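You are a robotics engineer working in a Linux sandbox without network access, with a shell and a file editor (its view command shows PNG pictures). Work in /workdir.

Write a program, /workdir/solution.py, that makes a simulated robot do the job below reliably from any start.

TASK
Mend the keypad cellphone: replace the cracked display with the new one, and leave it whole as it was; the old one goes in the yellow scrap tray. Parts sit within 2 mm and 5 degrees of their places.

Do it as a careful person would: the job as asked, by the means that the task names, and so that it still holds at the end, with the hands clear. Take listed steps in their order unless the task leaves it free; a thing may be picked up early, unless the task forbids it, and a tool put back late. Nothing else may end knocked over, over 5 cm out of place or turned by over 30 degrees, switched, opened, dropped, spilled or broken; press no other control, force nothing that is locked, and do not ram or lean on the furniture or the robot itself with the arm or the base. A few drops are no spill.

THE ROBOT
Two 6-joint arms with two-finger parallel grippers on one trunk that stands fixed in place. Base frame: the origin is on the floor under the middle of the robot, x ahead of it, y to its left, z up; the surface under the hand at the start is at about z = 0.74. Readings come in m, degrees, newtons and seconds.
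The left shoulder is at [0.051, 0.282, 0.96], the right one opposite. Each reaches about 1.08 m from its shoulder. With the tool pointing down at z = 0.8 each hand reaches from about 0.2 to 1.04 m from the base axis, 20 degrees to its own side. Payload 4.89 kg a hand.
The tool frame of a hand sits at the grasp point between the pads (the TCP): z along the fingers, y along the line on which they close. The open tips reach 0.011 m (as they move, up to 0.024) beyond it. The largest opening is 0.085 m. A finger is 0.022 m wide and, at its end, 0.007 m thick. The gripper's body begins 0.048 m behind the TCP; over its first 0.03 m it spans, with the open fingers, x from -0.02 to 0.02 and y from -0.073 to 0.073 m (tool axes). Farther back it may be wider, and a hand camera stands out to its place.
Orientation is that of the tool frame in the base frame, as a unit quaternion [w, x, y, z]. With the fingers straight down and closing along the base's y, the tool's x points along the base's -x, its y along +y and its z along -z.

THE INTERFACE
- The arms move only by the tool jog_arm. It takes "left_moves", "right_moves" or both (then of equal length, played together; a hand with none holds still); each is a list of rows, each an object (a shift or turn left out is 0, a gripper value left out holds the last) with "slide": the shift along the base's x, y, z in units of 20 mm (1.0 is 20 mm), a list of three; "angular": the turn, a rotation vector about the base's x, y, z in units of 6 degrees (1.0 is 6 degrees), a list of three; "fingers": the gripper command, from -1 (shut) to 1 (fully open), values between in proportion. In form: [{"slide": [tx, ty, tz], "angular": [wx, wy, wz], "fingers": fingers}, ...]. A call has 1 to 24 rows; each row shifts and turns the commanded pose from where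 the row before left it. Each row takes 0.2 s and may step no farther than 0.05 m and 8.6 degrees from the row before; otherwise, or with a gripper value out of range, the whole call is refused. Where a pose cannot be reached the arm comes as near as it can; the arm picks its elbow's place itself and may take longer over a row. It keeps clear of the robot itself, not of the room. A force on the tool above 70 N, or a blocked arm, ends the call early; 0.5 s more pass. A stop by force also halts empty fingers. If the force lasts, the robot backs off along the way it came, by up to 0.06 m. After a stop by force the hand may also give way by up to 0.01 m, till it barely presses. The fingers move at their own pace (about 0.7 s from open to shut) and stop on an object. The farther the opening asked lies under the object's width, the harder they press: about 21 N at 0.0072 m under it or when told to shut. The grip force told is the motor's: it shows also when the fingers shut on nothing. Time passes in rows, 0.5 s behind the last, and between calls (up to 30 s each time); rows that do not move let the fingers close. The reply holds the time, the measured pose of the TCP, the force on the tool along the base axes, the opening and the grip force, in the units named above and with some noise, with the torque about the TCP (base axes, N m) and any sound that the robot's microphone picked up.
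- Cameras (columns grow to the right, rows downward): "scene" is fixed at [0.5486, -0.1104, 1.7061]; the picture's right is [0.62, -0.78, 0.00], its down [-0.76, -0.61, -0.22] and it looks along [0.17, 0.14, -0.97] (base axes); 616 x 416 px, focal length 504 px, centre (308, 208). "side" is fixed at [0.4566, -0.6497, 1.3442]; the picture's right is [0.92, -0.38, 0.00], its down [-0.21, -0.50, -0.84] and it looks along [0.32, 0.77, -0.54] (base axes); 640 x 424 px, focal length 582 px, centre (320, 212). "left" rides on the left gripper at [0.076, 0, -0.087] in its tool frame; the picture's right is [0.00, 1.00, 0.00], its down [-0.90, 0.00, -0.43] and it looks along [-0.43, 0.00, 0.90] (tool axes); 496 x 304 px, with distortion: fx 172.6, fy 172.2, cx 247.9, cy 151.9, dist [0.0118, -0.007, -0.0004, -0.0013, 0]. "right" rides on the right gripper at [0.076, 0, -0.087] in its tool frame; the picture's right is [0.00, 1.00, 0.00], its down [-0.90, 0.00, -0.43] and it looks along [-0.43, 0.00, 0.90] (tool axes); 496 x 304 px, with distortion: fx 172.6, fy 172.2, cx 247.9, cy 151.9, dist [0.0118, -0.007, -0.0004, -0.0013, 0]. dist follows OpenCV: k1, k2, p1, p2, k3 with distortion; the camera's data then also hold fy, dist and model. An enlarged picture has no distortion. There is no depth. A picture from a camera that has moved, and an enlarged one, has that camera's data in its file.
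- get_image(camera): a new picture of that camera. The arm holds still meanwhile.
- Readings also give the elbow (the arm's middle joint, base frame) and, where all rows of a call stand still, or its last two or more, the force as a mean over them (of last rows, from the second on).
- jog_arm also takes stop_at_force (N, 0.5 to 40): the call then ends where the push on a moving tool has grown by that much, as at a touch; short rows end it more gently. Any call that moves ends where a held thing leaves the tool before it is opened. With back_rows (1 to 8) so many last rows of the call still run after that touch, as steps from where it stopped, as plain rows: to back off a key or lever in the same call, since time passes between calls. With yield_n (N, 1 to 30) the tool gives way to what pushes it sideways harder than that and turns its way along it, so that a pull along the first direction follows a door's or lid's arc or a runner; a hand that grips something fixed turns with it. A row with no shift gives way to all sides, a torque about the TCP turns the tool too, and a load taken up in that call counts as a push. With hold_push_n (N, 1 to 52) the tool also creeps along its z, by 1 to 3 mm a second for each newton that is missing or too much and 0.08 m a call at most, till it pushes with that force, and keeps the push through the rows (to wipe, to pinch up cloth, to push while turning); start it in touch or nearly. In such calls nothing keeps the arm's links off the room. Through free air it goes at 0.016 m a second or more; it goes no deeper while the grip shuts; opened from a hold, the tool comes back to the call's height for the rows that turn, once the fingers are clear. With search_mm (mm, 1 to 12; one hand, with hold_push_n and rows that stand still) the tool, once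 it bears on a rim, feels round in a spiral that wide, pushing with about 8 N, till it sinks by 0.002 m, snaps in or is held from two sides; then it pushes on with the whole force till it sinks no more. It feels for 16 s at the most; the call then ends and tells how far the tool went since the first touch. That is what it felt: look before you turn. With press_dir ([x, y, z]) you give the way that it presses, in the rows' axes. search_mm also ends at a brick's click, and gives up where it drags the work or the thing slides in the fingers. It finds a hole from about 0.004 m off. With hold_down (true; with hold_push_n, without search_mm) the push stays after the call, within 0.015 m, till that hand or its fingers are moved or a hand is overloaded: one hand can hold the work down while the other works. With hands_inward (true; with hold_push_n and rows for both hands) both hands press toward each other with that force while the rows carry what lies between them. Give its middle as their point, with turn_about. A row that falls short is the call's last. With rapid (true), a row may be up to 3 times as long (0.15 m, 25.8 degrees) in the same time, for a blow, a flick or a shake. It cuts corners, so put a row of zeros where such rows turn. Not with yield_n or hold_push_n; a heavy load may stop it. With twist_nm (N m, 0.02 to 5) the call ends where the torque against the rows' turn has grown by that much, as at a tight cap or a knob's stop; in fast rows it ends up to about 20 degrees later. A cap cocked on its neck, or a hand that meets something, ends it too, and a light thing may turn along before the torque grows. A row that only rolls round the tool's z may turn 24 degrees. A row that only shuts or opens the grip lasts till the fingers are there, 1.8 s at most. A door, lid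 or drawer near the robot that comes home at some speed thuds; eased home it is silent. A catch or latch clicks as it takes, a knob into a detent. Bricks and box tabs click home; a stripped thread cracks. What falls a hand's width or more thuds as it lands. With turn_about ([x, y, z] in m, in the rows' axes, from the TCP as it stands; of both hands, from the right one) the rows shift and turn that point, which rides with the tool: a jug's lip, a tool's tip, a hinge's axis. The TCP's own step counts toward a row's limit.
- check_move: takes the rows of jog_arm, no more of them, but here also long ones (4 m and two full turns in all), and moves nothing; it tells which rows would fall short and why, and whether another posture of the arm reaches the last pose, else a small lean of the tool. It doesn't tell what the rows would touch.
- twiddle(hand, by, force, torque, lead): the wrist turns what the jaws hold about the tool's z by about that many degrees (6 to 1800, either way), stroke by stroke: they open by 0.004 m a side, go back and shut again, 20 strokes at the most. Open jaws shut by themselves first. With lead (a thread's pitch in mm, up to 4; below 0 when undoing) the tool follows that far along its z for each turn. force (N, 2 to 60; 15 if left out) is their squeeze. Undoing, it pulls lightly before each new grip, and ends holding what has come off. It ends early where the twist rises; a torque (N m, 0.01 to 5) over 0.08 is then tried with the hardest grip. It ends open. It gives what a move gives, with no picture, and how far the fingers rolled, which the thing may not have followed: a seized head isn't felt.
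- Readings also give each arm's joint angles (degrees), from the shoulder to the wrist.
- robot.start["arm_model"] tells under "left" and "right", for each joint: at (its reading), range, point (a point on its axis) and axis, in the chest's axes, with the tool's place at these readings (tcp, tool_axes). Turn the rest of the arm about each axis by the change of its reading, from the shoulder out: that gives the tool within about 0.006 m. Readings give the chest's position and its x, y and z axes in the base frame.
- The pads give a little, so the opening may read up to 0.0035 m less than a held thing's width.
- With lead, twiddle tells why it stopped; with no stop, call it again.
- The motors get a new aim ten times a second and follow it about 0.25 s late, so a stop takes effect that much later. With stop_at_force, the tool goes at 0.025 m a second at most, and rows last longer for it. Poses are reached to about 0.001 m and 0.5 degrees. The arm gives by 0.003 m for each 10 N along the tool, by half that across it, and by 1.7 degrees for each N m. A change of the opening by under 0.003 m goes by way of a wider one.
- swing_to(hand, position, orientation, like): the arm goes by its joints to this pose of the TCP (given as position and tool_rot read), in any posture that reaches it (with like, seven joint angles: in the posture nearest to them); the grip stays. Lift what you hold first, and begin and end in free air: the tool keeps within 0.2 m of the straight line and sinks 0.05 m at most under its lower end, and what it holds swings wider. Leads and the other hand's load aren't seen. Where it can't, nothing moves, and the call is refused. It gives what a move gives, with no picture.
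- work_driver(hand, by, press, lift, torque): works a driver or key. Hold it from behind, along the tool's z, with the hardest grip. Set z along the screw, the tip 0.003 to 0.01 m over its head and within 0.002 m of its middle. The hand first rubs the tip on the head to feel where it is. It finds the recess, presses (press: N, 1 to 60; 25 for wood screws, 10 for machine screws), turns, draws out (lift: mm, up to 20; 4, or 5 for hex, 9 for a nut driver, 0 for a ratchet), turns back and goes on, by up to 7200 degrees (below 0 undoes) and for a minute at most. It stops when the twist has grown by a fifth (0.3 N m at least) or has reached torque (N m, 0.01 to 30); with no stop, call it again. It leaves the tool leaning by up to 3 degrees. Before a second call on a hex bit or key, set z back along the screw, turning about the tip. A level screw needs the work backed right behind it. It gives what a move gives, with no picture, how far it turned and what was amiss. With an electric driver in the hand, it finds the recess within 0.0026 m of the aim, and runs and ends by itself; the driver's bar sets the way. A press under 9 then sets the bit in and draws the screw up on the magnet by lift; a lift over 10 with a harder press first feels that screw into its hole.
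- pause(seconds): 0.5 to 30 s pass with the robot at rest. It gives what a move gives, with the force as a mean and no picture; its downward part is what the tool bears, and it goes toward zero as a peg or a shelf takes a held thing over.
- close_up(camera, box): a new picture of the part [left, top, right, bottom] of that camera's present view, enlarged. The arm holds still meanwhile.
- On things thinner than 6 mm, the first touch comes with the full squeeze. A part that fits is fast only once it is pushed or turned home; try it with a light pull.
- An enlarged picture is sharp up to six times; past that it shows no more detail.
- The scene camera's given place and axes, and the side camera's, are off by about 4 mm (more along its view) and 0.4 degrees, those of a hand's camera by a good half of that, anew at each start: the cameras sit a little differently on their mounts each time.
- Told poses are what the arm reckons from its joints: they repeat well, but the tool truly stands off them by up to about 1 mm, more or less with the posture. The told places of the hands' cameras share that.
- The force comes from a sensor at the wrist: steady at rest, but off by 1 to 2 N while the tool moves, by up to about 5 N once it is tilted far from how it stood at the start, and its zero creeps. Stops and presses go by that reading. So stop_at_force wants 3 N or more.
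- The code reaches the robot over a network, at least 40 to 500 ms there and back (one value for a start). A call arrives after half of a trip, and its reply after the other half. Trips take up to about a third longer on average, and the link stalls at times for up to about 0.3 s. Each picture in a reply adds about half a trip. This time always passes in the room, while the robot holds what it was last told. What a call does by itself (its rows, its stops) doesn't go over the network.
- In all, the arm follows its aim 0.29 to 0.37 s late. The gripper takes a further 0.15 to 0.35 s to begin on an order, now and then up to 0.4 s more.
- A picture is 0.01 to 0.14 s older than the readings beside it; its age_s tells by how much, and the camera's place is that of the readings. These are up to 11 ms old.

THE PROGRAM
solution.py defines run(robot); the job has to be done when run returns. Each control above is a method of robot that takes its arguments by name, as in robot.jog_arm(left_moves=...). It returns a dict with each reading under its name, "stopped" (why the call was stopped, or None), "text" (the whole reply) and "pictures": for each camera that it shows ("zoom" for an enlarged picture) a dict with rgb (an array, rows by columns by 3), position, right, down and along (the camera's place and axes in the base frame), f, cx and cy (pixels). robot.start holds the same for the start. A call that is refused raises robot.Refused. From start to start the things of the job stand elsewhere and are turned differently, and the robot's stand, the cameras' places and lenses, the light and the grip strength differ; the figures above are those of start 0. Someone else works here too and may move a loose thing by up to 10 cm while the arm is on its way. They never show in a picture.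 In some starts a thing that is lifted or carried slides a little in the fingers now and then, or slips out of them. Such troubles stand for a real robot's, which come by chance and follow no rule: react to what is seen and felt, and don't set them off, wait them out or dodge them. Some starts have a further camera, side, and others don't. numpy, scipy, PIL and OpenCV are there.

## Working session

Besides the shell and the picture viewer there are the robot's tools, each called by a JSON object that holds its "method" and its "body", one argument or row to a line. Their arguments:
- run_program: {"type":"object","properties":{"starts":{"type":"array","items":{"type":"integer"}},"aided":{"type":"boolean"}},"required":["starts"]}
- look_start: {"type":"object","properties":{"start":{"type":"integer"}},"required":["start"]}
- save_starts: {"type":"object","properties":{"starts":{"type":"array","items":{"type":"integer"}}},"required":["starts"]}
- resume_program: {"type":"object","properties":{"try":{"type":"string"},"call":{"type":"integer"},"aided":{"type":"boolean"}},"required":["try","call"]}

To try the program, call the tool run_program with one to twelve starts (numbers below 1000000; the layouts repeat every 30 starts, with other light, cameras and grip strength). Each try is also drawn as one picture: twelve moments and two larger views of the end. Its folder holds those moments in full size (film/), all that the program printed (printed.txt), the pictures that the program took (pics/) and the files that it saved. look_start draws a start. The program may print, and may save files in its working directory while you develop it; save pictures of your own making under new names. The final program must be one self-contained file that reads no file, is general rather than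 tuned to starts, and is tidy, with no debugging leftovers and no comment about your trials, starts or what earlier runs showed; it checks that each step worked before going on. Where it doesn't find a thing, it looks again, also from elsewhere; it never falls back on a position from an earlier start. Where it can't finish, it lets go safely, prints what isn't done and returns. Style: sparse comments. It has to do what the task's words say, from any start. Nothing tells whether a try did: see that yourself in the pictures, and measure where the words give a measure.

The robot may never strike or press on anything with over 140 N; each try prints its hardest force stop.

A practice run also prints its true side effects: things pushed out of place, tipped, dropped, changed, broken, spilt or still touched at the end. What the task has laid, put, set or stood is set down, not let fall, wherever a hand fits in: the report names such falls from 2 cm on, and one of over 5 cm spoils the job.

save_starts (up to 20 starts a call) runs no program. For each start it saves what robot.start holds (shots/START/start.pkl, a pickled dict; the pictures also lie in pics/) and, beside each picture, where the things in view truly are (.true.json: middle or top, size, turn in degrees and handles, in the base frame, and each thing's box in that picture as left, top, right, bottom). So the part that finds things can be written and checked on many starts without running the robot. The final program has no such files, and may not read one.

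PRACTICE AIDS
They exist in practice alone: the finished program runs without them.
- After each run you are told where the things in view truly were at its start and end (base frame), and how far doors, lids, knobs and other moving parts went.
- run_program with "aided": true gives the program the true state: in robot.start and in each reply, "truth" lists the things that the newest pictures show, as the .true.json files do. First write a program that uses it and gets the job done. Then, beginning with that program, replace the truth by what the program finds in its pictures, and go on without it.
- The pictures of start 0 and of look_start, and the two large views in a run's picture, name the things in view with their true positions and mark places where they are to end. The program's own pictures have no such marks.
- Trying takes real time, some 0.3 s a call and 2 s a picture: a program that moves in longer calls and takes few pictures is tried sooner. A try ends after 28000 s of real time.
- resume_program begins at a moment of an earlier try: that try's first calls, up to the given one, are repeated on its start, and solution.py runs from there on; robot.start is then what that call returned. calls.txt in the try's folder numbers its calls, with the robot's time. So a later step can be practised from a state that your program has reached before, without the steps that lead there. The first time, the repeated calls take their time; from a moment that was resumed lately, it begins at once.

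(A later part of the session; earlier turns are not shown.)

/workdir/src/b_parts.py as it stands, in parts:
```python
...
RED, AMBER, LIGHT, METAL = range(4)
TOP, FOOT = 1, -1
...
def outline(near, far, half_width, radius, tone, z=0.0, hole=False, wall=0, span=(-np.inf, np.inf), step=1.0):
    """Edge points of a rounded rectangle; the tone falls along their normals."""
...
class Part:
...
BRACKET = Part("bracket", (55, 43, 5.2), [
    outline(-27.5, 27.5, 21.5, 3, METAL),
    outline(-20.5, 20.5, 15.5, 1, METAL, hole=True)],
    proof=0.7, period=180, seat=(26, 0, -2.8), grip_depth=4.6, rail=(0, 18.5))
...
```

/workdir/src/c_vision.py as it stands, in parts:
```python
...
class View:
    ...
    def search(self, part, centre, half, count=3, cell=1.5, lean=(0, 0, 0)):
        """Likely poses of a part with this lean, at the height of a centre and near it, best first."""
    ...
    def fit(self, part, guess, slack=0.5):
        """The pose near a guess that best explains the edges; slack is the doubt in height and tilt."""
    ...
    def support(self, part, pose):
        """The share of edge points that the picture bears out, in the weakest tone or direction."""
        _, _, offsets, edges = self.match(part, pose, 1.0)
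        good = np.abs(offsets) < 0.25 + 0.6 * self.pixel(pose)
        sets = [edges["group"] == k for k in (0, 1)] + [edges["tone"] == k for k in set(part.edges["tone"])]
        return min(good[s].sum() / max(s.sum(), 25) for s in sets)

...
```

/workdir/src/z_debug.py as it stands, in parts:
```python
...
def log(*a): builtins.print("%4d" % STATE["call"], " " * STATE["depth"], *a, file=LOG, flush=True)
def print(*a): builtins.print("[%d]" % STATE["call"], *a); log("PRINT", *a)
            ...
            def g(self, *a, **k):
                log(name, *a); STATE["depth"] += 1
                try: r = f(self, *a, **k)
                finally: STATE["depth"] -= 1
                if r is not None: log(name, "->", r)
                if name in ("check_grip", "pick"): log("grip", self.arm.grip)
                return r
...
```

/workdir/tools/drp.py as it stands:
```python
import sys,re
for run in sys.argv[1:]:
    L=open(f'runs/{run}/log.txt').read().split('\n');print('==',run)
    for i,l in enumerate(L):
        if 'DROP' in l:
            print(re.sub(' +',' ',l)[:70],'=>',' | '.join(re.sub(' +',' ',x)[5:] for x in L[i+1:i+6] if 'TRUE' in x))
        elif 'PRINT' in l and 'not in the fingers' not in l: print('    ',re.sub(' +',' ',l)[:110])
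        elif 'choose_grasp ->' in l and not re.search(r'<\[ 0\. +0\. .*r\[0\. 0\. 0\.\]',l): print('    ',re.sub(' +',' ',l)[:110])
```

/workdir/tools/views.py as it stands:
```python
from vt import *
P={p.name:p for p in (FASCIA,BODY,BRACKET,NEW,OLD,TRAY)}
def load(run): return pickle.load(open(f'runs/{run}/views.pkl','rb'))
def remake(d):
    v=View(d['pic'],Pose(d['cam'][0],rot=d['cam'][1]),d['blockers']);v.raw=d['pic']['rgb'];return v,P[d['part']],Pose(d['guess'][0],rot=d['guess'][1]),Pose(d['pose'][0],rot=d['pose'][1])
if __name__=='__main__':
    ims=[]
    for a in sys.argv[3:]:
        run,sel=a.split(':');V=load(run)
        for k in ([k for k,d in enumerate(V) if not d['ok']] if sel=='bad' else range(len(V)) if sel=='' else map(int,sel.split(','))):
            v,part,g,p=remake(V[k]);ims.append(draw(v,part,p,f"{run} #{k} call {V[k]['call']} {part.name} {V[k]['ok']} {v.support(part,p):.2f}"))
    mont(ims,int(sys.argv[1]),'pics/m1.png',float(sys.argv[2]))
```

{"method": "run_program", "body": {
  "starts": [2,5,8,11],
  "aided": true
}}

```text
start 2: the program ran to its end; ended at 691 s after 439 calls; force stops 0; side effects: none; picture: runs/021_start2/film.png
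truly, at the start (base frame, m): keypad middle [0.727, 0.075, 0.778], turned -90.0 degrees; new display middle [0.72, 0.195, 0.756], turned -90.0 degrees; display bracket middle [0.781, 0.075, 0.777], turned -90.0 degrees; phone fascia middle [0.755, 0.075, 0.777], turned -90.0 degrees; cracked display middle [0.781, 0.075, 0.776], turned -90.0 degrees; scrap top [0.755, -0.128, 0.75], turned -90.0 degrees; yellow scrap tray middle [0.755, -0.128, 0.757], turned -90.0 degrees; pink polishing cloth middle [0.74, -0.344, 0.758], its own corners [[0.743, -0.425, 0.741], [0.679, -0.331, 0.741], [0.708, -0.233, 0.752], [0.785, -0.397, 0.741]], 38% lying open; yellow screen cloth middle [0.734, 0.521, 0.76], its own corners [[0.772, 0.514, 0.741], [0.722, 0.603, 0.741], [0.692, 0.46, 0.745], [0.742, 0.403, 0.742]], 22% lying open; clamped keypad phone middle [0.763, 0.075, 0.761], turned -90.0 degrees; grey repair mat middle [0.765, 0.075, 0.747], turned -90.0 degrees
truly, at the end (base frame, m): keypad middle [0.726, 0.075, 0.778], turned -90.0 degrees; new display middle [0.72, 0.195, 0.756], turned -90.0 degrees; display bracket middle [0.784, 0.259, 0.749], turned -90.0 degrees; phone fascia middle [0.755, -0.027, 0.75], turned -90.0 degrees; cracked display middle [0.778, 0.042, 0.769], turned -90.0 degrees; scrap top [0.755, -0.128, 0.75], turned -90.0 degrees; clamped keypad phone middle [0.763, 0.075, 0.761], turned -90.0 degrees; grey repair mat middle [0.765, 0.075, 0.747], turned -90.0 degrees; yellow scrap tray middle [0.755, -0.128, 0.757], turned -90.0 degrees; display change leaflet middle [1.025, -0.011, 0.873], turned -87.0 degrees; pink polishing cloth middle [0.74, -0.344, 0.758], its own corners [[0.743, -0.425, 0.741], [0.679, -0.331, 0.741], [0.708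, -0.233, 0.752], [0.785, -0.397, 0.741]], 38% lying open
[114] Trouble: the cracked display is not in the fingers.
[142] Trouble: the cracked display is not in the fingers.
[169] Trouble: the place is out of reach.
[195] Trouble: the place is out of reach.
[218] Trouble: the place is out of reach.
[242] Trouble: the place is out of reach.
[265] Trouble: the place is out of reach.
[288] Trouble: the place is out of reach.
[313] Trouble: the place is out of reach.
[337] Trouble: the place is out of reach.
[360] Trouble: the place is out of reach.
[383] Trouble: the place is out of reach.
[406] Trouble: the place is out of reach.
[429] Trouble: the place is out of reach.
[439] Not done: put the cracked display in the tray; fit the new display; refit the bracket; refit the fascia.

start 5: the program ran to its end; ended at 975 s after 608 calls; force stops 0; side effects: none; picture: runs/021_start5/film.png
truly, at the start (base frame, m): keypad middle [0.727, -0.025, 0.778], turned -90.0 degrees; new display middle [0.72, 0.095, 0.756], turned -90.0 degrees; display bracket middle [0.781, -0.025, 0.777], turned -90.0 degrees; phone fascia middle [0.755, -0.025, 0.777], turned -90.0 degrees; cracked display middle [0.781, -0.025, 0.776], turned -90.0 degrees; scrap top [0.755, -0.228, 0.75], turned -90.0 degrees; pink polishing cloth middle [0.74, -0.444, 0.758], its own corners [[0.743, -0.524, 0.741], [0.68, -0.43, 0.741], [0.709, -0.333, 0.752], [0.785, -0.497, 0.741]], 38% lying open; yellow scrap tray middle [0.755, -0.228, 0.757], turned -90.0 degrees; clamped keypad phone middle [0.763, -0.025, 0.761], turned -90.0 degrees; grey repair mat middle [0.765, -0.025, 0.747], turned -90.0 degrees; purple lens cloth middle [0.943, -0.51, 0.754], its own corners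 [[0.969, -0.476, 0.741], [0.93, -0.396, 0.741], [0.805, -0.499, 0.757], [0.923, -0.561, 0.741]], 44% lying open; yellow screen cloth middle [0.734, 0.421, 0.76], its own corners [[0.772, 0.414, 0.741], [0.722, 0.503, 0.741], [0.691, 0.361, 0.745], [0.742, 0.303, 0.742]], 22% lying open
truly, at the end (base frame, m): keypad middle [0.727, -0.025, 0.778], turned -90.0 degrees; new display middle [0.788, 0.037, 0.755], turned 92.0 degrees; display bracket middle [0.852, -0.119, 0.749], turned -90.0 degrees; phone fascia middle [0.755, -0.125, 0.75], turned -90.0 degrees; cracked display middle [0.756, -0.23, 0.752], turned -88.0 degrees; scrap top [0.755, -0.228, 0.75], turned -90.0 degrees; clamped keypad phone middle [0.763, -0.025, 0.761], turned -90.0 degrees; grey repair mat middle [0.765, -0.025, 0.747], turned -90.0 degrees; display change leaflet middle [1.02, -0.053, 0.873], turned -86.0 degrees; yellow scrap tray middle [0.755, -0.228, 0.757], turned -90.0 degrees
[78] Trouble: the bracket can't be made out in the fingers.
[105] Trouble: the bracket can't be made out in the fingers.
[132] Trouble: the bracket can't be made out in the fingers.
[192] Trouble: the cracked display is not in the fingers.
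[214] Trouble: the cracked display is not in the fingers.
[275] Trouble: the new display is not in the fingers.
[406] Trouble: the new display can't be made out.
[472] Trouble: the new display can't be made out.
[483] Trouble: the new display is no longer where it was.
[494] Trouble: the new display is no longer where it was.
[505] Trouble: the new display is no longer where it was.
[516] Trouble: the new display is no longer where it was.
[527] Trouble: the new display is no longer where it was.
[538] Trouble: the new display is no longer where it was.
[549] Trouble: the new display is no longer where it was.
[560] Trouble: the new display is no longer where it was.
[571] Trouble: the new display is no longer where it was.
[582] Trouble: the new display is no longer where it was.
[593] Trouble: the new display is no longer where it was.
[604] Trouble: the new display is no longer where it was.
[608] Not done: fit the new display; refit the bracket; refit the fascia.

start 8: the program ran to its end; ended at 460 s after 264 calls; force stops 0; side effects: none; picture: runs/021_start8/film.png
truly, at the start (base frame, m): keypad middle [0.677, -0.025, 0.778], turned -90.0 degrees; new display middle [0.67, 0.095, 0.756], turned -90.0 degrees; display bracket middle [0.731, -0.025, 0.777], turned -90.0 degrees; phone fascia middle [0.705, -0.025, 0.777], turned -90.0 degrees; cracked display middle [0.731, -0.025, 0.776], turned -90.0 degrees; scrap top [0.705, -0.228, 0.75], turned -90.0 degrees; yellow scrap tray middle [0.705, -0.228, 0.757], turned -90.0 degrees; yellow screen cloth middle [0.684, 0.421, 0.76], its own corners [[0.722, 0.414, 0.741], [0.672, 0.503, 0.741], [0.642, 0.36, 0.745], [0.692, 0.303, 0.742]], 22% lying open; pink polishing cloth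 middle [0.69, -0.444, 0.758], its own corners [[0.693, -0.525, 0.741], [0.629, -0.431, 0.741], [0.658, -0.333, 0.752], [0.735, -0.497, 0.741]], 38% lying open; clamped keypad phone middle [0.713, -0.025, 0.761], turned -90.0 degrees; grey repair mat middle [0.715, -0.025, 0.747], turned -90.0 degrees
truly, at the end (base frame, m): keypad middle [0.676, -0.025, 0.778], turned -90.0 degrees; new display middle [0.67, 0.095, 0.756], turned -90.0 degrees; display bracket middle [0.739, 0.159, 0.749], turned -90.0 degrees; phone fascia middle [0.705, -0.126, 0.75], turned -90.0 degrees; cracked display middle [0.732, -0.086, 0.758], turned 92.0 degrees; scrap top [0.705, -0.228, 0.75], turned -90.0 degrees; clamped keypad phone middle [0.712, -0.025, 0.761], turned -90.0 degrees; grey repair mat middle [0.715, -0.025, 0.747], turned -90.0 degrees; yellow scrap tray middle [0.705, -0.228, 0.757], turned -90.0 degrees; display change leaflet middle [0.969, 0.08, 0.873], turned -91.0 degrees; yellow screen cloth middle [0.684, 0.421, 0.76], its own corners [[0.722, 0.414, 0.741], [0.672, 0.503, 0.741], [0.642, 0.36, 0.745], [0.692, 0.303, 0.742]], 22% lying open
[110] Trouble: the cracked display is not in the fingers.
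[186] Trouble: the cracked display is not to be seen.
[263] Stopped: not found twice.
[264] Not done: put the cracked display in the tray; fit the new display; refit the bracket; refit the fascia.

start 11: the program ran to its end; ended at 827 s after 479 calls; force stops 0; side effects: none; picture: runs/021_start11/film.png
truly, at the start (base frame, m): keypad middle [0.627, -0.025, 0.778], turned -90.0 degrees; new display middle [0.62, 0.095, 0.756], turned -90.0 degrees; display bracket middle [0.681, -0.025, 0.777], turned -90.0 degrees; phone fascia middle [0.655, -0.025, 0.777], turned -90.0 degrees; cracked display middle [0.681, -0.025, 0.776], turned -90.0 degrees; scrap top [0.655, -0.228, 0.75], turned -90.0 degrees; yellow scrap tray middle [0.655, -0.228, 0.757], turned -90.0 degrees; pink polishing cloth middle [0.64, -0.444, 0.758], its own corners [[0.643, -0.524, 0.741], [0.58, -0.43, 0.741], [0.609, -0.333, 0.752], [0.685, -0.497, 0.741]], 38% lying open; purple lens cloth middle [0.843, -0.51, 0.754], its own corners [[0.869, -0.476, 0.741], [0.83, -0.396, 0.741], [0.705, -0.499, 0.757], [0.823, -0.561, 0.741]], 44% lying open; yellow screen cloth middle [0.634, 0.421, 0.76], its own corners [[0.672, 0.414, 0.741], [0.622, 0.503, 0.741], [0.591, 0.36, 0.745], [0.642, 0.303, 0.742]], 22% lying open; clamped keypad phone middle [0.663, -0.025, 0.761], turned -90.0 degrees; grey repair mat middle [0.665, -0.025, 0.747], turned -90.0 degrees
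truly, at the end (base frame, m): keypad middle [0.626, -0.024, 0.778], turned -89.0 degrees; new display middle [0.681, -0.024, 0.776], turned -89.0 degrees; display bracket middle [0.681, -0.023, 0.777], turned -89.0 degrees; phone fascia middle [0.655, -0.024, 0.777], turned -89.0 degrees; cracked display middle [0.655, -0.23, 0.752], turned -90.0 degrees; scrap top [0.655, -0.228, 0.75], turned -90.0 degrees; clamped keypad phone middle [0.662, -0.024, 0.761], turned -89.0 degrees; grey repair mat middle [0.665, -0.025, 0.747], turned -90.0 degrees; yellow scrap tray middle [0.655, -0.228, 0.757], turned -90.0 degrees; display change leaflet middle [0.954, 0.024, 0.873], turned -87.0 degrees; yellow screen cloth middle [0.634, 0.421, 0.76], its own corners [[0.672, 0.414, 0.741], [0.622, 0.503, 0.741], [0.591, 0.36, 0.745], [0.642, 0.303, 0.742]], 22% lying open
[113] Trouble: the cracked display is not in the fingers.
[139] Trouble: the cracked display is not in the fingers.
[200] Trouble: the new display is not in the fingers.
[231] Trouble: the new display is not in the fingers.
[263] Trouble: the new display is not in the fingers.
[345] Trouble: the bracket is not in the fingers.
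[377] Trouble: the bracket is not in the fingers.
[479] The phone is mended.
```

```bash
cd /workdir; python3 tools/drp.py 021_start{2,5,8,11} | uniq -f2
```

```text
== 021_start2
 113 DROP cracked display <[ 25.68 -32.33 1.96] r[ 0.14 0.05 -4.11]> => TRUE cracked display [0.772, 0.024, 0.759] 22.0 27
      130 choose_grasp -> (<[ 0. 0. -4.] r[ -0. -0. -90.]>, 47)
 141 DROP cracked display <[ 25.55 -19.52 2.44] r[ 0.02 -0.06 -4.61]> => TRUE cracked display [0.779, 0.043, 0.769] 0.0 40
      158 choose_grasp -> (<[ 0. 0. -4.] r[ -0. -0. -90.]>, 47)
      169 PRINT Trouble: the place is out of reach.
      183 choose_grasp -> (<[ 0. -8.75 -4. ] r[ -0. -0. -90.]>, 47)
      195 PRINT Trouble: the place is out of reach.
      209 choose_grasp -> (<[ 0. -8.75 -4. ] r[ -0. -0. -90.]>, 47)
      218 PRINT Trouble: the place is out of reach.
      232 choose_grasp -> (<[ 0. -8.75 -4. ] r[ -0. -0. -90.]>, 47)
      242 PRINT Trouble: the place is out of reach.
      256 choose_grasp -> (<[ 0. 0. -4.] r[ -0. -0. -90.]>, 47)
      265 PRINT Trouble: the place is out of reach.
      279 choose_grasp -> (<[ 0. -8.75 -4. ] r[ -0. -0. -90.]>, 47)
      288 PRINT Trouble: the place is out of reach.
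      302 choose_grasp -> (<[ 0. -8.75 -4. ] r[ -0. -0. -90.]>, 47)
      313 PRINT Trouble: the place is out of reach.
      327 choose_grasp -> (<[ 0. 0. -4.] r[ -0. -0. -90.]>, 47)
      337 PRINT Trouble: the place is out of reach.
      351 choose_grasp -> (<[ 0. 0. -4.] r[ -0. -0. -90.]>, 47)
      360 PRINT Trouble: the place is out of reach.
      374 choose_grasp -> (<[ 0. 0. -4.] r[ -0. -0. -90.]>, 47)
      383 PRINT Trouble: the place is out of reach.
      397 choose_grasp -> (<[ 0. 0. -4.] r[ -0. -0. -90.]>, 47)
      406 PRINT Trouble: the place is out of reach.
      420 choose_grasp -> (<[ 0. 0. -4.] r[ -0. -0. -90.]>, 47)
      429 PRINT Trouble: the place is out of reach.
      439 PRINT Not done: put the cracked display in the tray; fit the new display; refit the bracket; refit the fa
== 021_start5
      78 PRINT Trouble: the bracket can't be made out in the fingers.
 191 DROP cracked display <[ 42.26 -28.25 2.51] r[0.07 0.18 2.85]> => TRUE cracked display [0.8, -0.058, 0.769] 1.0 38
      204 choose_grasp -> (<[ 0. 0. -4.] r[ -0. -0. -90.]>, 47)
 213 DROP cracked display <[ 42.15 -32.75 2.24] r[-0.03 0.14 7.52]> => TRUE cracked display [0.8, -0.058, 0.769] 0.0 37
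      230 choose_grasp -> (<[ 0. 0. -4.] r[ -0. -0. -90.]>, 47)
 274 DROP new display <[26.19 24.45 2.48] r[ 0.02 0. -6.62]> => TRUE new display [0.784, 0.02, 0.774] 176.0 107
      406 PRINT Trouble: the new display can't be made out.
      483 PRINT Trouble: the new display is no longer where it was.
      608 PRINT Not done: fit the new display; refit the bracket; refit the fascia.
== 021_start8
 109 DROP cracked display <[ 25.99 -25.92 2.27] r[-0.01 -0.08 1.95]> => TRUE cracked display [0.732, -0.071, 0.774] 182.0 109
      186 PRINT Trouble: the cracked display is not to be seen.
      263 PRINT Stopped: not found twice.
      264 PRINT Not done: put the cracked display in the tray; fit the new display; refit the bracket; refit the fa
== 021_start11
 112 DROP cracked display <[ 25.9 -19.32 2.49] r[-0.14 0.12 -7.67]> => TRUE cracked display [0.679, -0.068, 0.759] -1.0 0
      129 choose_grasp -> (<[ 0. 0. -4.] r[ 0. 0. 90.]>, 47)
 138 DROP cracked display <[ 41.19 -21.08 1.81] r[ 0.44 -0.17 -6.06]> => TRUE cracked display [0.694, -0.055, 0.771] 0.0 46
      155 choose_grasp -> (<[ 0. 0. -4.] r[ -0. -0. -90.]>, 47)
 199 DROP new display <[26.31 26.46 2.8 ] r[ 0.09 0.33 -7.97]> => TRUE new display [0.685, 0.006, 0.77] 0.0 43
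      211 choose_grasp -> (<[ 0. 8.75 -3.7 ] r[ 0. 0. 90.]>, 47)
 230 DROP new display <[26.2 26.54 2.82] r[-0.12 0.01 4.85]> => TRUE new display [0.679, 0.007, 0.769] 0.0 40
      242 choose_grasp -> (<[ 0. 0. -3.7] r[ 0. 0. 90.]>, 47)
 262 DROP new display <[26.36 29.49 2.34] r[ 0.16 -0.15 0.69]> => TRUE new display [0.681, 0.007, 0.77] 0.0 42
      274 choose_grasp -> (<[ 0. 8.75 -3.7 ] r[ 0. 0. 90.]>, 47)
 344 DROP bracket <[ 25.76 -25.12 4.44] r[0.11 0.16 6.35]> => TRUE new display [0.681, -0.024, 0.776] 0.0 0 | TRUE display bracket [0.684, -0.076, 0.76] -10.0 26
      356 choose_grasp -> (<[ 0. 0. -4.6] r[ -0. -0. -90.]>, 55)
 376 DROP bracket <[ 25.78 -34.74 4.87] r[0.12 0.08 0.04]> => TRUE display bracket [0.68, -0.072, 0.76] 4.0 0
      388 choose_grasp -> (<[ 0. 0. -4.6] r[ -0. -0. -90.]>, 55)
      479 PRINT The phone is mended.
```

```bash
cd /workdir && awk '($1>=68 && $1<=79)' runs/021_start5/log.txt | grep -v "   \. "| cut -c1-170; awk '($1>=165 && $1<=169)' runs/021_start2/log.txt | cut -c1-200; grep -nE "clamped|height|seat error" runs/021_start11/log.txt | cut -c1-150;  awk '($1>=275 && $1<=484)' runs/021_start5/log.txt | grep -E "OK|TRUE"| cut -c1-170 | head -30
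```

```text
  68    locate bracket
  71     view 9 bracket OK support 0.93 <[780.38 -24.45  33.6 ] r[-0.05  0.26 -0.03]>
  71    locate -> <[780.38 -24.45  33.6 ] r[-0.05  0.26 -0.03]>
  71    choose_grasp bracket <[780.38 -24.45  33.6 ] r[-0.05  0.26 -0.03]>
  71    choose_grasp -> (<[ 0.   0.  -4.6] r[0. 0. 0.]>, 43)
  74    view 10 bracket OK support 0.83 <[780.52 -24.46  33.6 ] r[-0.08  0.32 -0.06]>
  74    settle <[780.49 -24.46  57.97] r[ 0.    0.   -0.06]> (np.float64(0.6995463189093095), np.float64(0.3000002572832478), 1, 1, 1, 0.3)
  76    TRUE keypad [0.727, -0.025, 0.778] 0.0 0
  76    TRUE display bracket [0.781, -0.024, 0.777] 0.0 0
  76    TRUE clamped keypad phone [0.763, -0.025, 0.761] 0.0 0
  77    TRUE display bracket [0.781, -0.024, 0.783] 0.0 0
  77    check_grip
  78     view 11 bracket NO support 0.42 <[779.17 -24.06  39.9 ] r[ 0.08 -3.54  0.04]>
  78     view 12 bracket NO support 0.41 <[779.29 -24.07  39.69] r[ 0.12 -3.74  0.01]>
  78     view 13 bracket NO support 0.41 <[779.3  -24.07  39.67] r[ 0.12 -3.78  0.02]>
  78     view 14 bracket NO support 0.33 <[787.27 -23.5   43.17] r[-1.87 18.02 -2.76]>
  78     view 15 bracket NO support 0.34 <[786.98 -23.42  43.61] r[-1.98 18.26 -2.79]>
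  78     view 16 bracket NO support 0.41 <[779.31 -24.07  39.65] r[ 0.12 -3.79  0.02]>
  78     view 17 bracket NO support 0.42 <[779.16 -24.06  39.91] r[ 0.08 -3.52  0.04]>
  78     view 18 bracket NO support 0.33 <[776.71 -24.07  38.85] r[-3.25  6.23 -0.76]>
  78     view 19 bracket NO support 0.41 <[779.29 -24.07  39.69] r[ 0.12 -3.76  0.02]>
  78  PRINT Trouble: the bracket can't be made out in the fingers.
  78  let_go
  79   TRUE display bracket [0.781, -0.024, 0.784] 0.0 0
  79   lower <[780.52 -24.46  33.6 ] r[-0.08  0.32 -0.06]> 8
 165       . l 248.8 [779.   32.3 787.4] [ 25.33  25.07 -86.92] f [0.7, -0.7, 3.7] w 0.0471 35.2
 166       . l 251.1 [778.6  32.4 793. ] [ 25.06  25.19 -87.02] f [0.4, -0.3, 0.0] w 0.0471 34.6
 166    TRUE cracked display [0.779, 0.043, 0.775] 0.0 40
 167       . l 252.7 [778.8  32.4 811. ] [ 25.06  25.19 -87.02] f [0.6, -0.4, 1.0] w 0.0471 34.4
 167    TRUE cracked display [0.779, 0.043, 0.793] 0.0 40
 167    check_grip
 168     view 30 cracked display OK support 0.80 <[778.78  41.1   48.65] r[40.47  0.23  0.25]>
 168    grip <[  1.38   0.04 -18.56] r[ 6.52  6.62 89.65]>
 168   grip <[  1.38   0.04 -18.56] r[ 6.52  6.62 89.65]>
 168   locate scrap tray
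 169  PRINT Trouble: the place is out of reach.
 169  let_go
7:   0  TRUE clamped keypad phone [0.663, -0.025, 0.761] 0.0 0
345: 211   seat error new display <[ 3.76 32.74 -6.67] r[-43.33   0.05   0.01]>
395: 242   seat error new display <[-2.47 33.64 -7.44] r[-40.3    0.11   0.03]>
446: 274   seat error new display <[ 0.12 32.98 -6.88] r[-41.89   0.12   0.04]>
542: 323   height new display -0.1515123988730096
552: 329   seat error new display <[-0.11 -0.3  -0.02] r[-0.11  0.07  0.06]>
601: 356   seat error bracket <[  2.22 -52.1  -17.66] r[26.16  2.28 -9.06]>
652: 388   seat error bracket <[ -0.98 -47.08 -17.45] r[ 0.12 -0.03  3.53]>
682: 405     TRUE clamped keypad phone [0.663, -0.023, 0.761] 1.0 0
755: 439   height bracket 0.9254368584048116
766: 445   seat error bracket <[ 1.16 -0.08 -0.18] r[-0.01  0.18  0.1 ]>
821: 470    TRUE clamped keypad phone [0.662, -0.024, 0.761] 1.0 0
823: 470   height fascia -0.45216178916383853
835: 478   seat error fascia <[-0.01  0.12 -0.15] r[ 0.03  0.34 -0.1 ]>
 275   TRUE new display [0.784, 0.02, 0.774] 176.0 107
 276   TRUE new display [0.788, 0.037, 0.755] 182.0 158
 333     view 108 new display OK support 0.56 <[ 718.43 -237.91   34.18] r[-1.49 -0.42  0.3 ]>
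 340     view 110 new display OK support 0.81 <[ 697.86 -231.98  115.37] r[-67.38 -69.5   68.27]>
 375     view 130 new display OK support 0.61 <[ 779.22 -253.92   36.84] r[-14.26   0.8   85.8 ]>
 406     view 149 new display OK support 0.65 <[769.33 -47.87  69.84] r[11.21 17.94  5.95]>
 437      view 166 new display OK support 0.57 <[771.76 -14.9   57.04] r[-8.08 10.27 -4.07]>
 466      view 183 new display OK support 0.62 <[772.83 -12.51  54.15] r[-9.09  8.74 -4.31]>
 469     view 184 new display OK support 0.59 <[761.86 -19.31  61.38] r[ 0.3  14.77  0.29]>
 472     view 185 new display OK support 0.56 <[759.01 -22.67  61.43] r[ 1.49 13.38  1.47]>
 475    view 186 new display OK support 0.59 <[758.18 -24.15  61.51] r[ 1.87 12.91  1.88]>
 480     view 187 new display OK support 0.57 <[757.38 -24.82  62.18] r[ 1.91 13.13  2.06]>
 483    view 188 new display OK support 0.60 <[766.69 -26.46  71.77] r[0.58 1.57 0.14]>
```

```bash
cd /workdir && awk '($1>=396 && $1<=410) || ($1>=430 && $1<=445)' runs/021_start11/log.txt | cut -c1-170; python3 tools/views.py 3 0.65 021_start5:10,11,108,110,149,188
```

```text
 397         . r 683.9 [680.2 -71.3 817.9] [-0.11  0.11  3.55] f [-0.3, 0.0, -0.1] w 0.0847 0.0
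 398      view 81 bracket OK support 1.00 <[680.15 -71.5   15.53] r[0.01 0.03 3.72]>
 398     locate -> <[680.15 -71.5   15.53] r[0.01 0.03 3.72]>
 398     choose_grasp bracket <[680.15 -71.5   15.53] r[0.01 0.03 3.72]>
 398     choose_grasp -> (<[ 0.   0.  -4.6] r[ -0.  -0. -90.]>, 55)
 399        . r 688.1 [680.4 -71.2 810.7] [  0.25   0.13 -86.19] f [-1.0, -0.1, -0.2] w 0.0609 0.0
 400        . r 690.8 [680.1 -71.7 783.8] [  0.25   0.13 -86.19] f [-0.4, -0.2, 0.0] w 0.0609 0.1
 401     view 82 bracket OK support 0.72 <[680.05 -72.18  15.68] r[0.02 0.01 3.76]>
 401     settle <[680.05 -72.18  37.94] r[ -0.     0.   -86.24]> (np.float64(0.3008625682151767), np.float64(0.6737452756972041), 1, 1, 1, 0.3)
 402        . r 694.5 [680.  -71.6 776.5] [  0.25   0.13 -86.19] f [-0.7, 0.1, -0.1] w 0.0609 0.0
 403        . r 696.3 [680.  -72.1 777.1] [ -0.13  -0.13 -86.19] f [-0.7, -0.3, -0.1] w 0.0549 30.2
 403     TRUE display bracket [0.68, -0.072, 0.76] 4.0 2
 404        . r 698.9 [679.9 -72.2 780.7] [ -0.76  -0.13 -86.19] f [-0.5, 0.5, -9.2] w 0.0549 30.4
 404     TRUE new display [0.681, -0.025, 0.776] 0.0 0
 404     TRUE display bracket [0.68, -0.072, 0.763] 4.0 1
 405        . r 700.8 [680.2 -72.3 802.8] [ -0.13  -0.13 -86.19] f [-0.9, 0.1, -0.6] w 0.0549 30.9
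 405     TRUE keypad [0.626, -0.024, 0.778] 1.0 0
 405     TRUE new display [0.681, -0.023, 0.776] 1.0 0
 405     TRUE display bracket [0.68, -0.072, 0.785] 4.0 3
 405     TRUE clamped keypad phone [0.663, -0.023, 0.761] 1.0 0
 405     check_grip
 406      view 83 bracket OK support 0.98 <[680.39 -72.34  41.25] r[-3.28  1.31  4.07]>
 406     grip <[  0.01   0.18 -15.51] r[-3.53 -1.31 90.24]>
 406    grip <[  0.01   0.18 -15.51] r[-3.53 -1.31 90.24]>
 406    lay <[688.66 159.67   5.2 ] r[0.   0.   0.17]>
 407        . r 702.7 [680.2 -72.2 810.5] [ -0.13  -0.13 -86.19] f [-0.4, 0.0, -0.6] w 0.0549 30.9
 407     TRUE display bracket [0.68, -0.072, 0.793] 4.0 3
 408        . r 705.7 [679.6  24.9 808.7] [  3.57   1.27 -90.21] f [-0.9, -0.7, -0.7] w 0.0549 30.5
 408     TRUE display bracket [0.68, 0.026, 0.791] 0.0 0
 409        . r 709.3 [687.8 158.8 802.5] [  3.57   1.27 -90.21] f [-0.8, -0.2, -0.8] w 0.0549 30.5
 409     TRUE display bracket [0.688, 0.16, 0.785] 0.0 0
 409     check_grip
 410      view 84 bracket OK support 0.87 <[688.41 159.71  41.16] r[ 0.06 -0.22  0.11]>
 410     grip <[ -0.09   0.22 -15.33] r[-3.35 -1.39 90.33]>
 410     lower <[688.66 159.67   5.2 ] r[0.   0.   0.17]> 5
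 430       . r 747.6 [697.2  25.4 803.9] [ 0.   -0.11 -0.11] f [-0.5, 0.1, -0.3] w 0.0427 29.6
 430    TRUE display bracket [0.697, 0.025, 0.785] 0.0 1
 431       . r 749.8 [697.4 -24.2 803.9] [ 0.46  0.11 -0.11] f [-0.5, 0.0, -0.2] w 0.0427 30.3
 431    TRUE display bracket [0.697, -0.024, 0.785] 0.0 0
 432    TRUE display bracket [0.698, -0.024, 0.785] 0.0 0
 432    view 88 phone OK support 1.00 <[654.35 -22.97  36.45] r[-0.03  0.22  0.95]>
 432   locate -> <[654.35 -22.97  36.45] r[-0.03  0.22  0.95]>
 433      . r 752.0 [680.8 -22.9 803.8] [0.46 0.   0.8 ] f [-0.3, 0.0, -0.3] w 0.0427 30.3
 433   TRUE display bracket [0.68, -0.023, 0.785] 1.0 0
 433   check_grip
 434    TRUE display bracket [0.68, -0.023, 0.784] 1.0 0
 434    view 89 bracket OK support 0.78 <[678.79 -22.49  41.06] r[ 0.24 -3.36  1.17]>
 434   grip <[ -2.01   0.31 -16.7 ] r[-0.24 -3.36  0.38]>
 434   lower <[680.34 -22.54  33.2 ] r[0.   0.   0.95]> 4.5 (0.2, 0.2, 1, 1, 1, 0.36363636363636365)
 435       . r 754.2 [683.9 -23.5 801.3] [0.34 3.09 0.8 ] f [-0.9, -0.2, 0.1] w 0.0427 30.1
 435    TRUE display bracket [0.682, -0.023, 0.782] 1.0 3
 435    settle <[683.33 -22.88  55.13] r[0.21 3.36 0.57]> (0.2, 0.2, 1, 1, 1, 0.36363636363636365)
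 436        . r 756.0 [683.7 -23.2 801.2] [0.34 3.09 0.8 ] f [-1.0, 0.0, 0.0] w 0.0427 30.2
 437        . r 757.8 [683.6 -23.  800.9] [0.23 3.55 0.34] f [-0.8, 0.3, 0.1] w 0.0427 30.3
 437     TRUE display bracket [0.682, -0.023, 0.782] 1.0 4
 438        . r 759.6 [683.5 -23.1 801.1] [0.23 3.55 0.34] f [-1.2, 0.0, -0.3] w 0.0427 30.0
 439       . r 762.0 [683.4 -22.7 797.6] [0.23 3.55 0.34] f [-1.0, 0.0, 0.8] w 0.0427 29.8 stopped in row 8 (right hand): the force on the tool changed by as much as was 
 439    TRUE display bracket [0.682, -0.023, 0.778] 1.0 4
 439   lower -> 0.9254368584048116
 439   height bracket 0.9254368584048116
 439   release
 440       . r 763.8 [683.4 -22.7 797.6] [0.23 3.55 0.34] f [-0.9, 0.2, 0.1] w 0.0486 0.1
 440    TRUE display bracket [0.681, -0.023, 0.777] 1.0 0
 441       . r 765.8 [683.5 -22.9 805.2] [0.23 3.44 0.46] f [-1.0, 0.0, -0.1] w 0.0486 0.0
 442       . r 767.5 [684.1 -23.4 821.6] [0.23 3.44 0.46] f [-0.7, 0.5, 0.1] w 0.0486 0.1
 442  is_seated bracket
 442   locate bracket
 444       . r 769.2 [680.5 -22.7 817.6] [0.11 0.   0.92] f [-0.7, 0.1, 0.4] w 0.0847 0.0
 445    view 90 bracket OK support 0.99 <[681.51 -22.6   33.02] r[-0.01  0.18  1.05]>
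 445   locate -> <[681.51 -22.6   33.02] r[-0.01  0.18  1.05]>
 445   seat error bracket <[ 1.16 -0.08 -0.18] r[-0.01  0.18  0.1 ]>
 445  is_seated -> True
 445  put_on fascia
 445   choose_grasp fascia <[ 654.87 -123.99    8.56] r[-0.09  0.34  0.23]>
 445   choose_grasp -> (<[ 0.   0.  -6.5] r[0. 0. 0.]>, 50)
 445   pick fascia <[696.34 -22.28  36.  ] r[0.   0.   0.95]>
```

View /workdir/pics/m1.png

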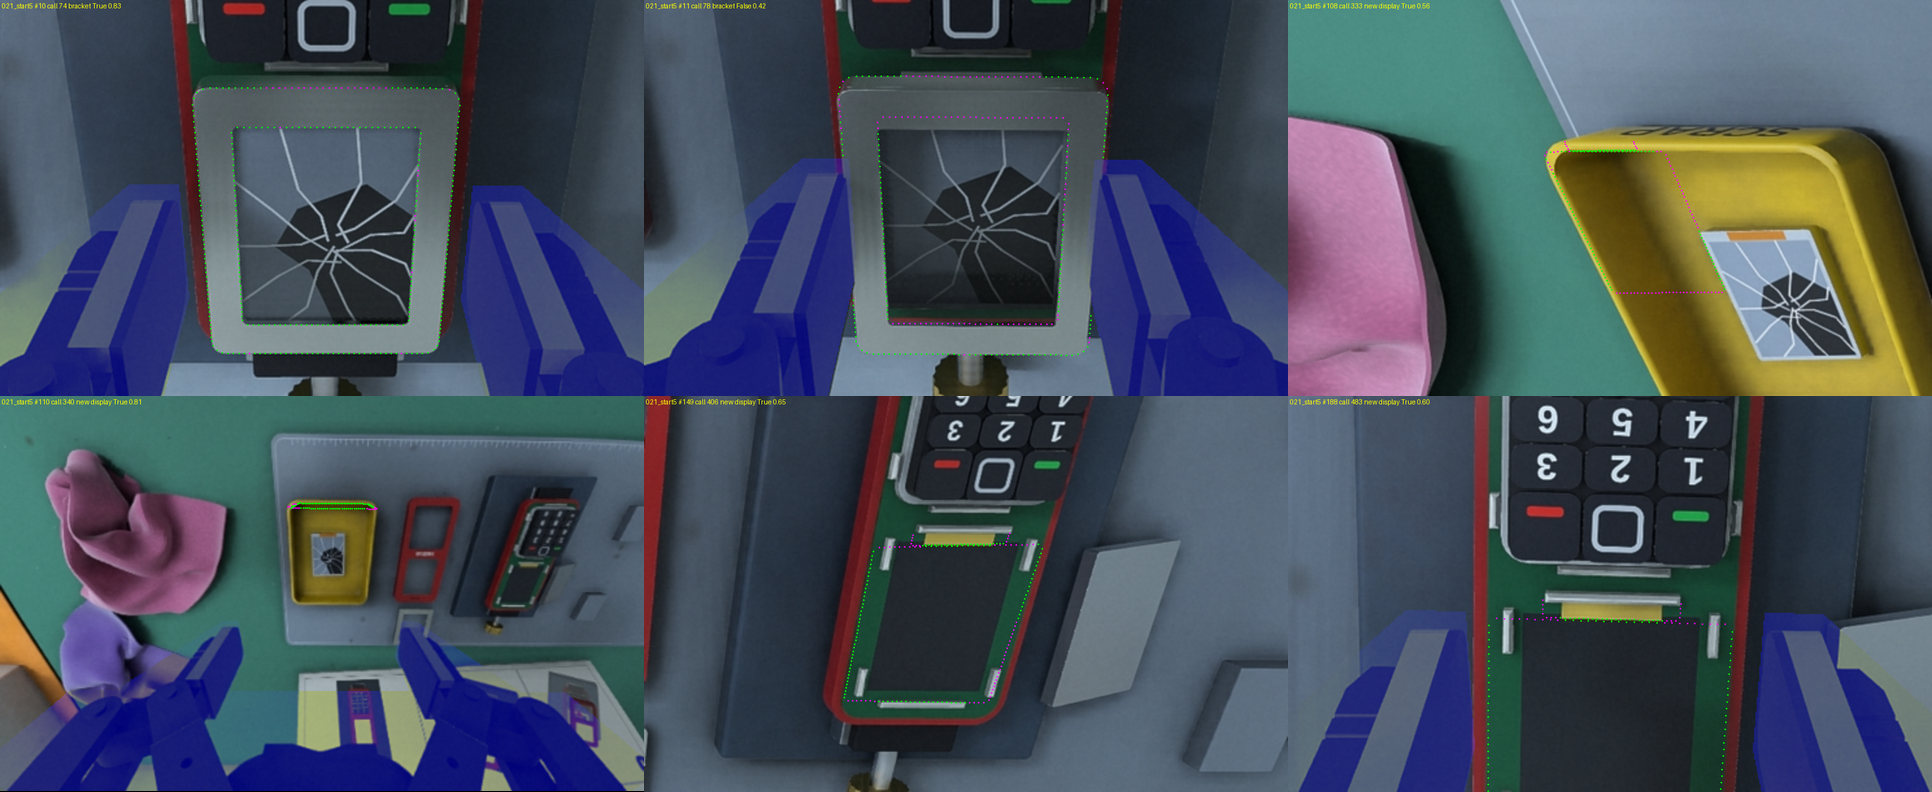

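```bash
cd /workdir && cat > tools/vb.py <<'EOF'
from views import *
import glob,re
OUT=lambda **k: outline(-27.5,27.5,21.5,3,METAL,**k)
IN=lambda **k: outline(-20.5,20.5,15.5,1,METAL,hole=True,**k)
M={'old':BRACKET,
 'foot':Part('b',(55,43,5.2),[OUT(wall=TOP),IN()],faint=[OUT(wall=FOOT,z=-5.2)]),
 'foot+in':Part('b',(55,43,5.2),[OUT(wall=TOP),IN(wall=TOP)],faint=[OUT(wall=FOOT,z=-5.2),IN(wall=FOOT,z=-1.2)]),
 'top':Part('b',(55,43,5.2),[OUT(wall=TOP),IN()]),
 'top+in':Part('b',(55,43,5.2),[OUT(wall=TOP),IN(wall=TOP)]),
}
R={k:[] for k in M};tags=[]
for f in sorted(glob.glob('runs/0[12]*/views.pkl')):
    run=f.split('/')[1];V=load(run);tr=None;T={};seen=set()
    for l in open(f'runs/{run}/log.txt'):
        m=re.search(r'TRUE display bracket \[(.*)\] (\S+) (\S+)',l)
        if m: tr=(np.array(eval(m[1]))*1000-[0,0,746-2.6],float(m[2]),float(m[3]))
        m=re.search(r'view (\d+) bracket',l)
        if m: T[int(m[1])]=tr
    for k,tr in T.items():
        d=V[k];v,part,g,p=remake(d)
        if np.linalg.norm(g.at-tr[0])>4 or d['call'] in seen: continue
        seen.add(d['call']);tags.append(f'{run}:{k}')
        for n,m in M.items():
            p=v.fit(m,g,d['slack']);R[n].append([v.support(m,p),*(p.at-tr[0]),p.tilt-tr[2]])
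print(len(tags))
for n,r in R.items():
    r=np.array(r);print(n,'sup',np.percentile(r[:,0],[0,2,5,10,50]),'mean',r[:,1:].mean(0),'sd',r[:,1:].std(0),'max',abs(r[:,1:]).max(0),[tags[i] for i in np.argsort(r[:,0])[:4]])
EOF
python3 tools/vb.py; cat runs/0{18,19,20,21}*/log.txt | grep " OK support" | sed -E 's/.*view [0-9]+ (.*) OK support ([0-9.]+).*/\1 \2/' | sort | awk '{k=$1; a[k]=a[k]" "$NF; n[k]++} END{for(k in a) print k, n[k], substr(a[k],1,200)}'
```

```text
151
old sup [0.41 0.47 0.73 0.84 0.98] mean [ 0.21 -0.23 -0.5   0.23] sd [0.67 0.57 0.39 0.98] max [2.26 2.57 1.54 5.77] ['021_start5:23', '021_start5:11', '021_start5:35', '021_start11:11']
foot sup [0.57 0.59 0.67 0.71 0.77] mean [ 0.66 -0.28 -0.66  0.62] sd [0.91 0.68 0.97 1.35] max [3.81 2.76 7.48 4.66] ['019_start37:7', '021_start11:73', '020_start8:26', '020_start11:20']
foot+in sup [0.47 0.49 0.52 0.57 0.72] mean [ 0.83 -0.32 -0.27  1.57] sd [1.03 0.73 1.06 1.98] max [3.86 2.75 6.65 6.45] ['020_start8:24', '020_start8:17', '019_start40:25', '020_start2:16']
top sup [0.7  0.81 0.88 0.9  0.99] mean [ 0.32 -0.24 -0.54  0.14] sd [0.5  0.61 0.41 0.24] max [1.74 2.65 2.02 1.02] ['018_start1:47', '020_start2:22', '019_start41:23', '019_start35:23']
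top+in sup [0.56 0.8  0.9  0.94 1.  ] mean [ 0.24 -0.25 -0.35  0.18] sd [0.52 0.6  0.47 0.29] max [1.65 2.68 2.65 1.8 ] ['020_start2:22', '020_start2:27', '018_start1:47', '020_start8:26']
scrap 46  0.60 0.60 0.62 0.68 0.73 0.73 0.74 0.78 0.80 0.80 0.81 0.83 0.83 0.84 0.86 0.86 0.87 0.88 0.88 0.89 0.89 0.89 0.90 0.90 0.90 0.90 0.91 0.91 0.91 0.91 0.92 0.92 0.94 0.94 0.94 0.94 0.95 0.95 0.95 0.95
new 143  0.56 0.56 0.56 0.56 0.57 0.57 0.57 0.57 0.57 0.57 0.57 0.57 0.57 0.57 0.57 0.57 0.57 0.58 0.58 0.58 0.58 0.59 0.59 0.59 0.60 0.60 0.60 0.60 0.60 0.60 0.61 0.62 0.62 0.62 0.62 0.65 0.76 0.78 0.78 0.78
fascia 190  0.94 0.96 0.96 0.97 0.97 0.97 0.97 0.97 0.97 0.97 0.97 0.97 0.97 0.97 0.97 0.97 0.97 0.97 0.97 0.97 0.97 0.97 0.97 0.97 0.97 0.97 0.97 0.97 0.97 0.97 0.97 0.97 0.97 0.97 0.97 0.97 0.97 0.98 0.98 0.98
phone 72  1.00 1.00 1.00 1.00 1.00 1.00 1.00 1.00 1.00 1.00 1.00 1.00 1.00 1.00 1.00 1.00 1.00 1.00 1.00 1.00 1.00 1.00 1.00 1.00 1.00 1.00 1.00 1.00 1.00 1.00 1.00 1.00 1.00 1.00 1.00 1.00 1.00 1.00 1.00 1.00
cracked 149  0.74 0.74 0.74 0.76 0.77 0.77 0.78 0.78 0.78 0.78 0.78 0.78 0.78 0.79 0.79 0.79 0.80 0.81 0.82 0.83 0.83 0.84 0.84 0.85 0.85 0.85 0.85 0.85 0.86 0.86 0.86 0.86 0.86 0.87 0.87 0.87 0.87 0.87 0.87 0.87
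bracket 157  0.58 0.60 0.60 0.60 0.61 0.67 0.70 0.72 0.73 0.74 0.75 0.77 0.78 0.81 0.81 0.83 0.83 0.84 0.84 0.84 0.85 0.86 0.87 0.87 0.87 0.87 0.88 0.89 0.89 0.90 0.90 0.90 0.91 0.91 0.91 0.92 0.92 0.92 0.92 0.92
```

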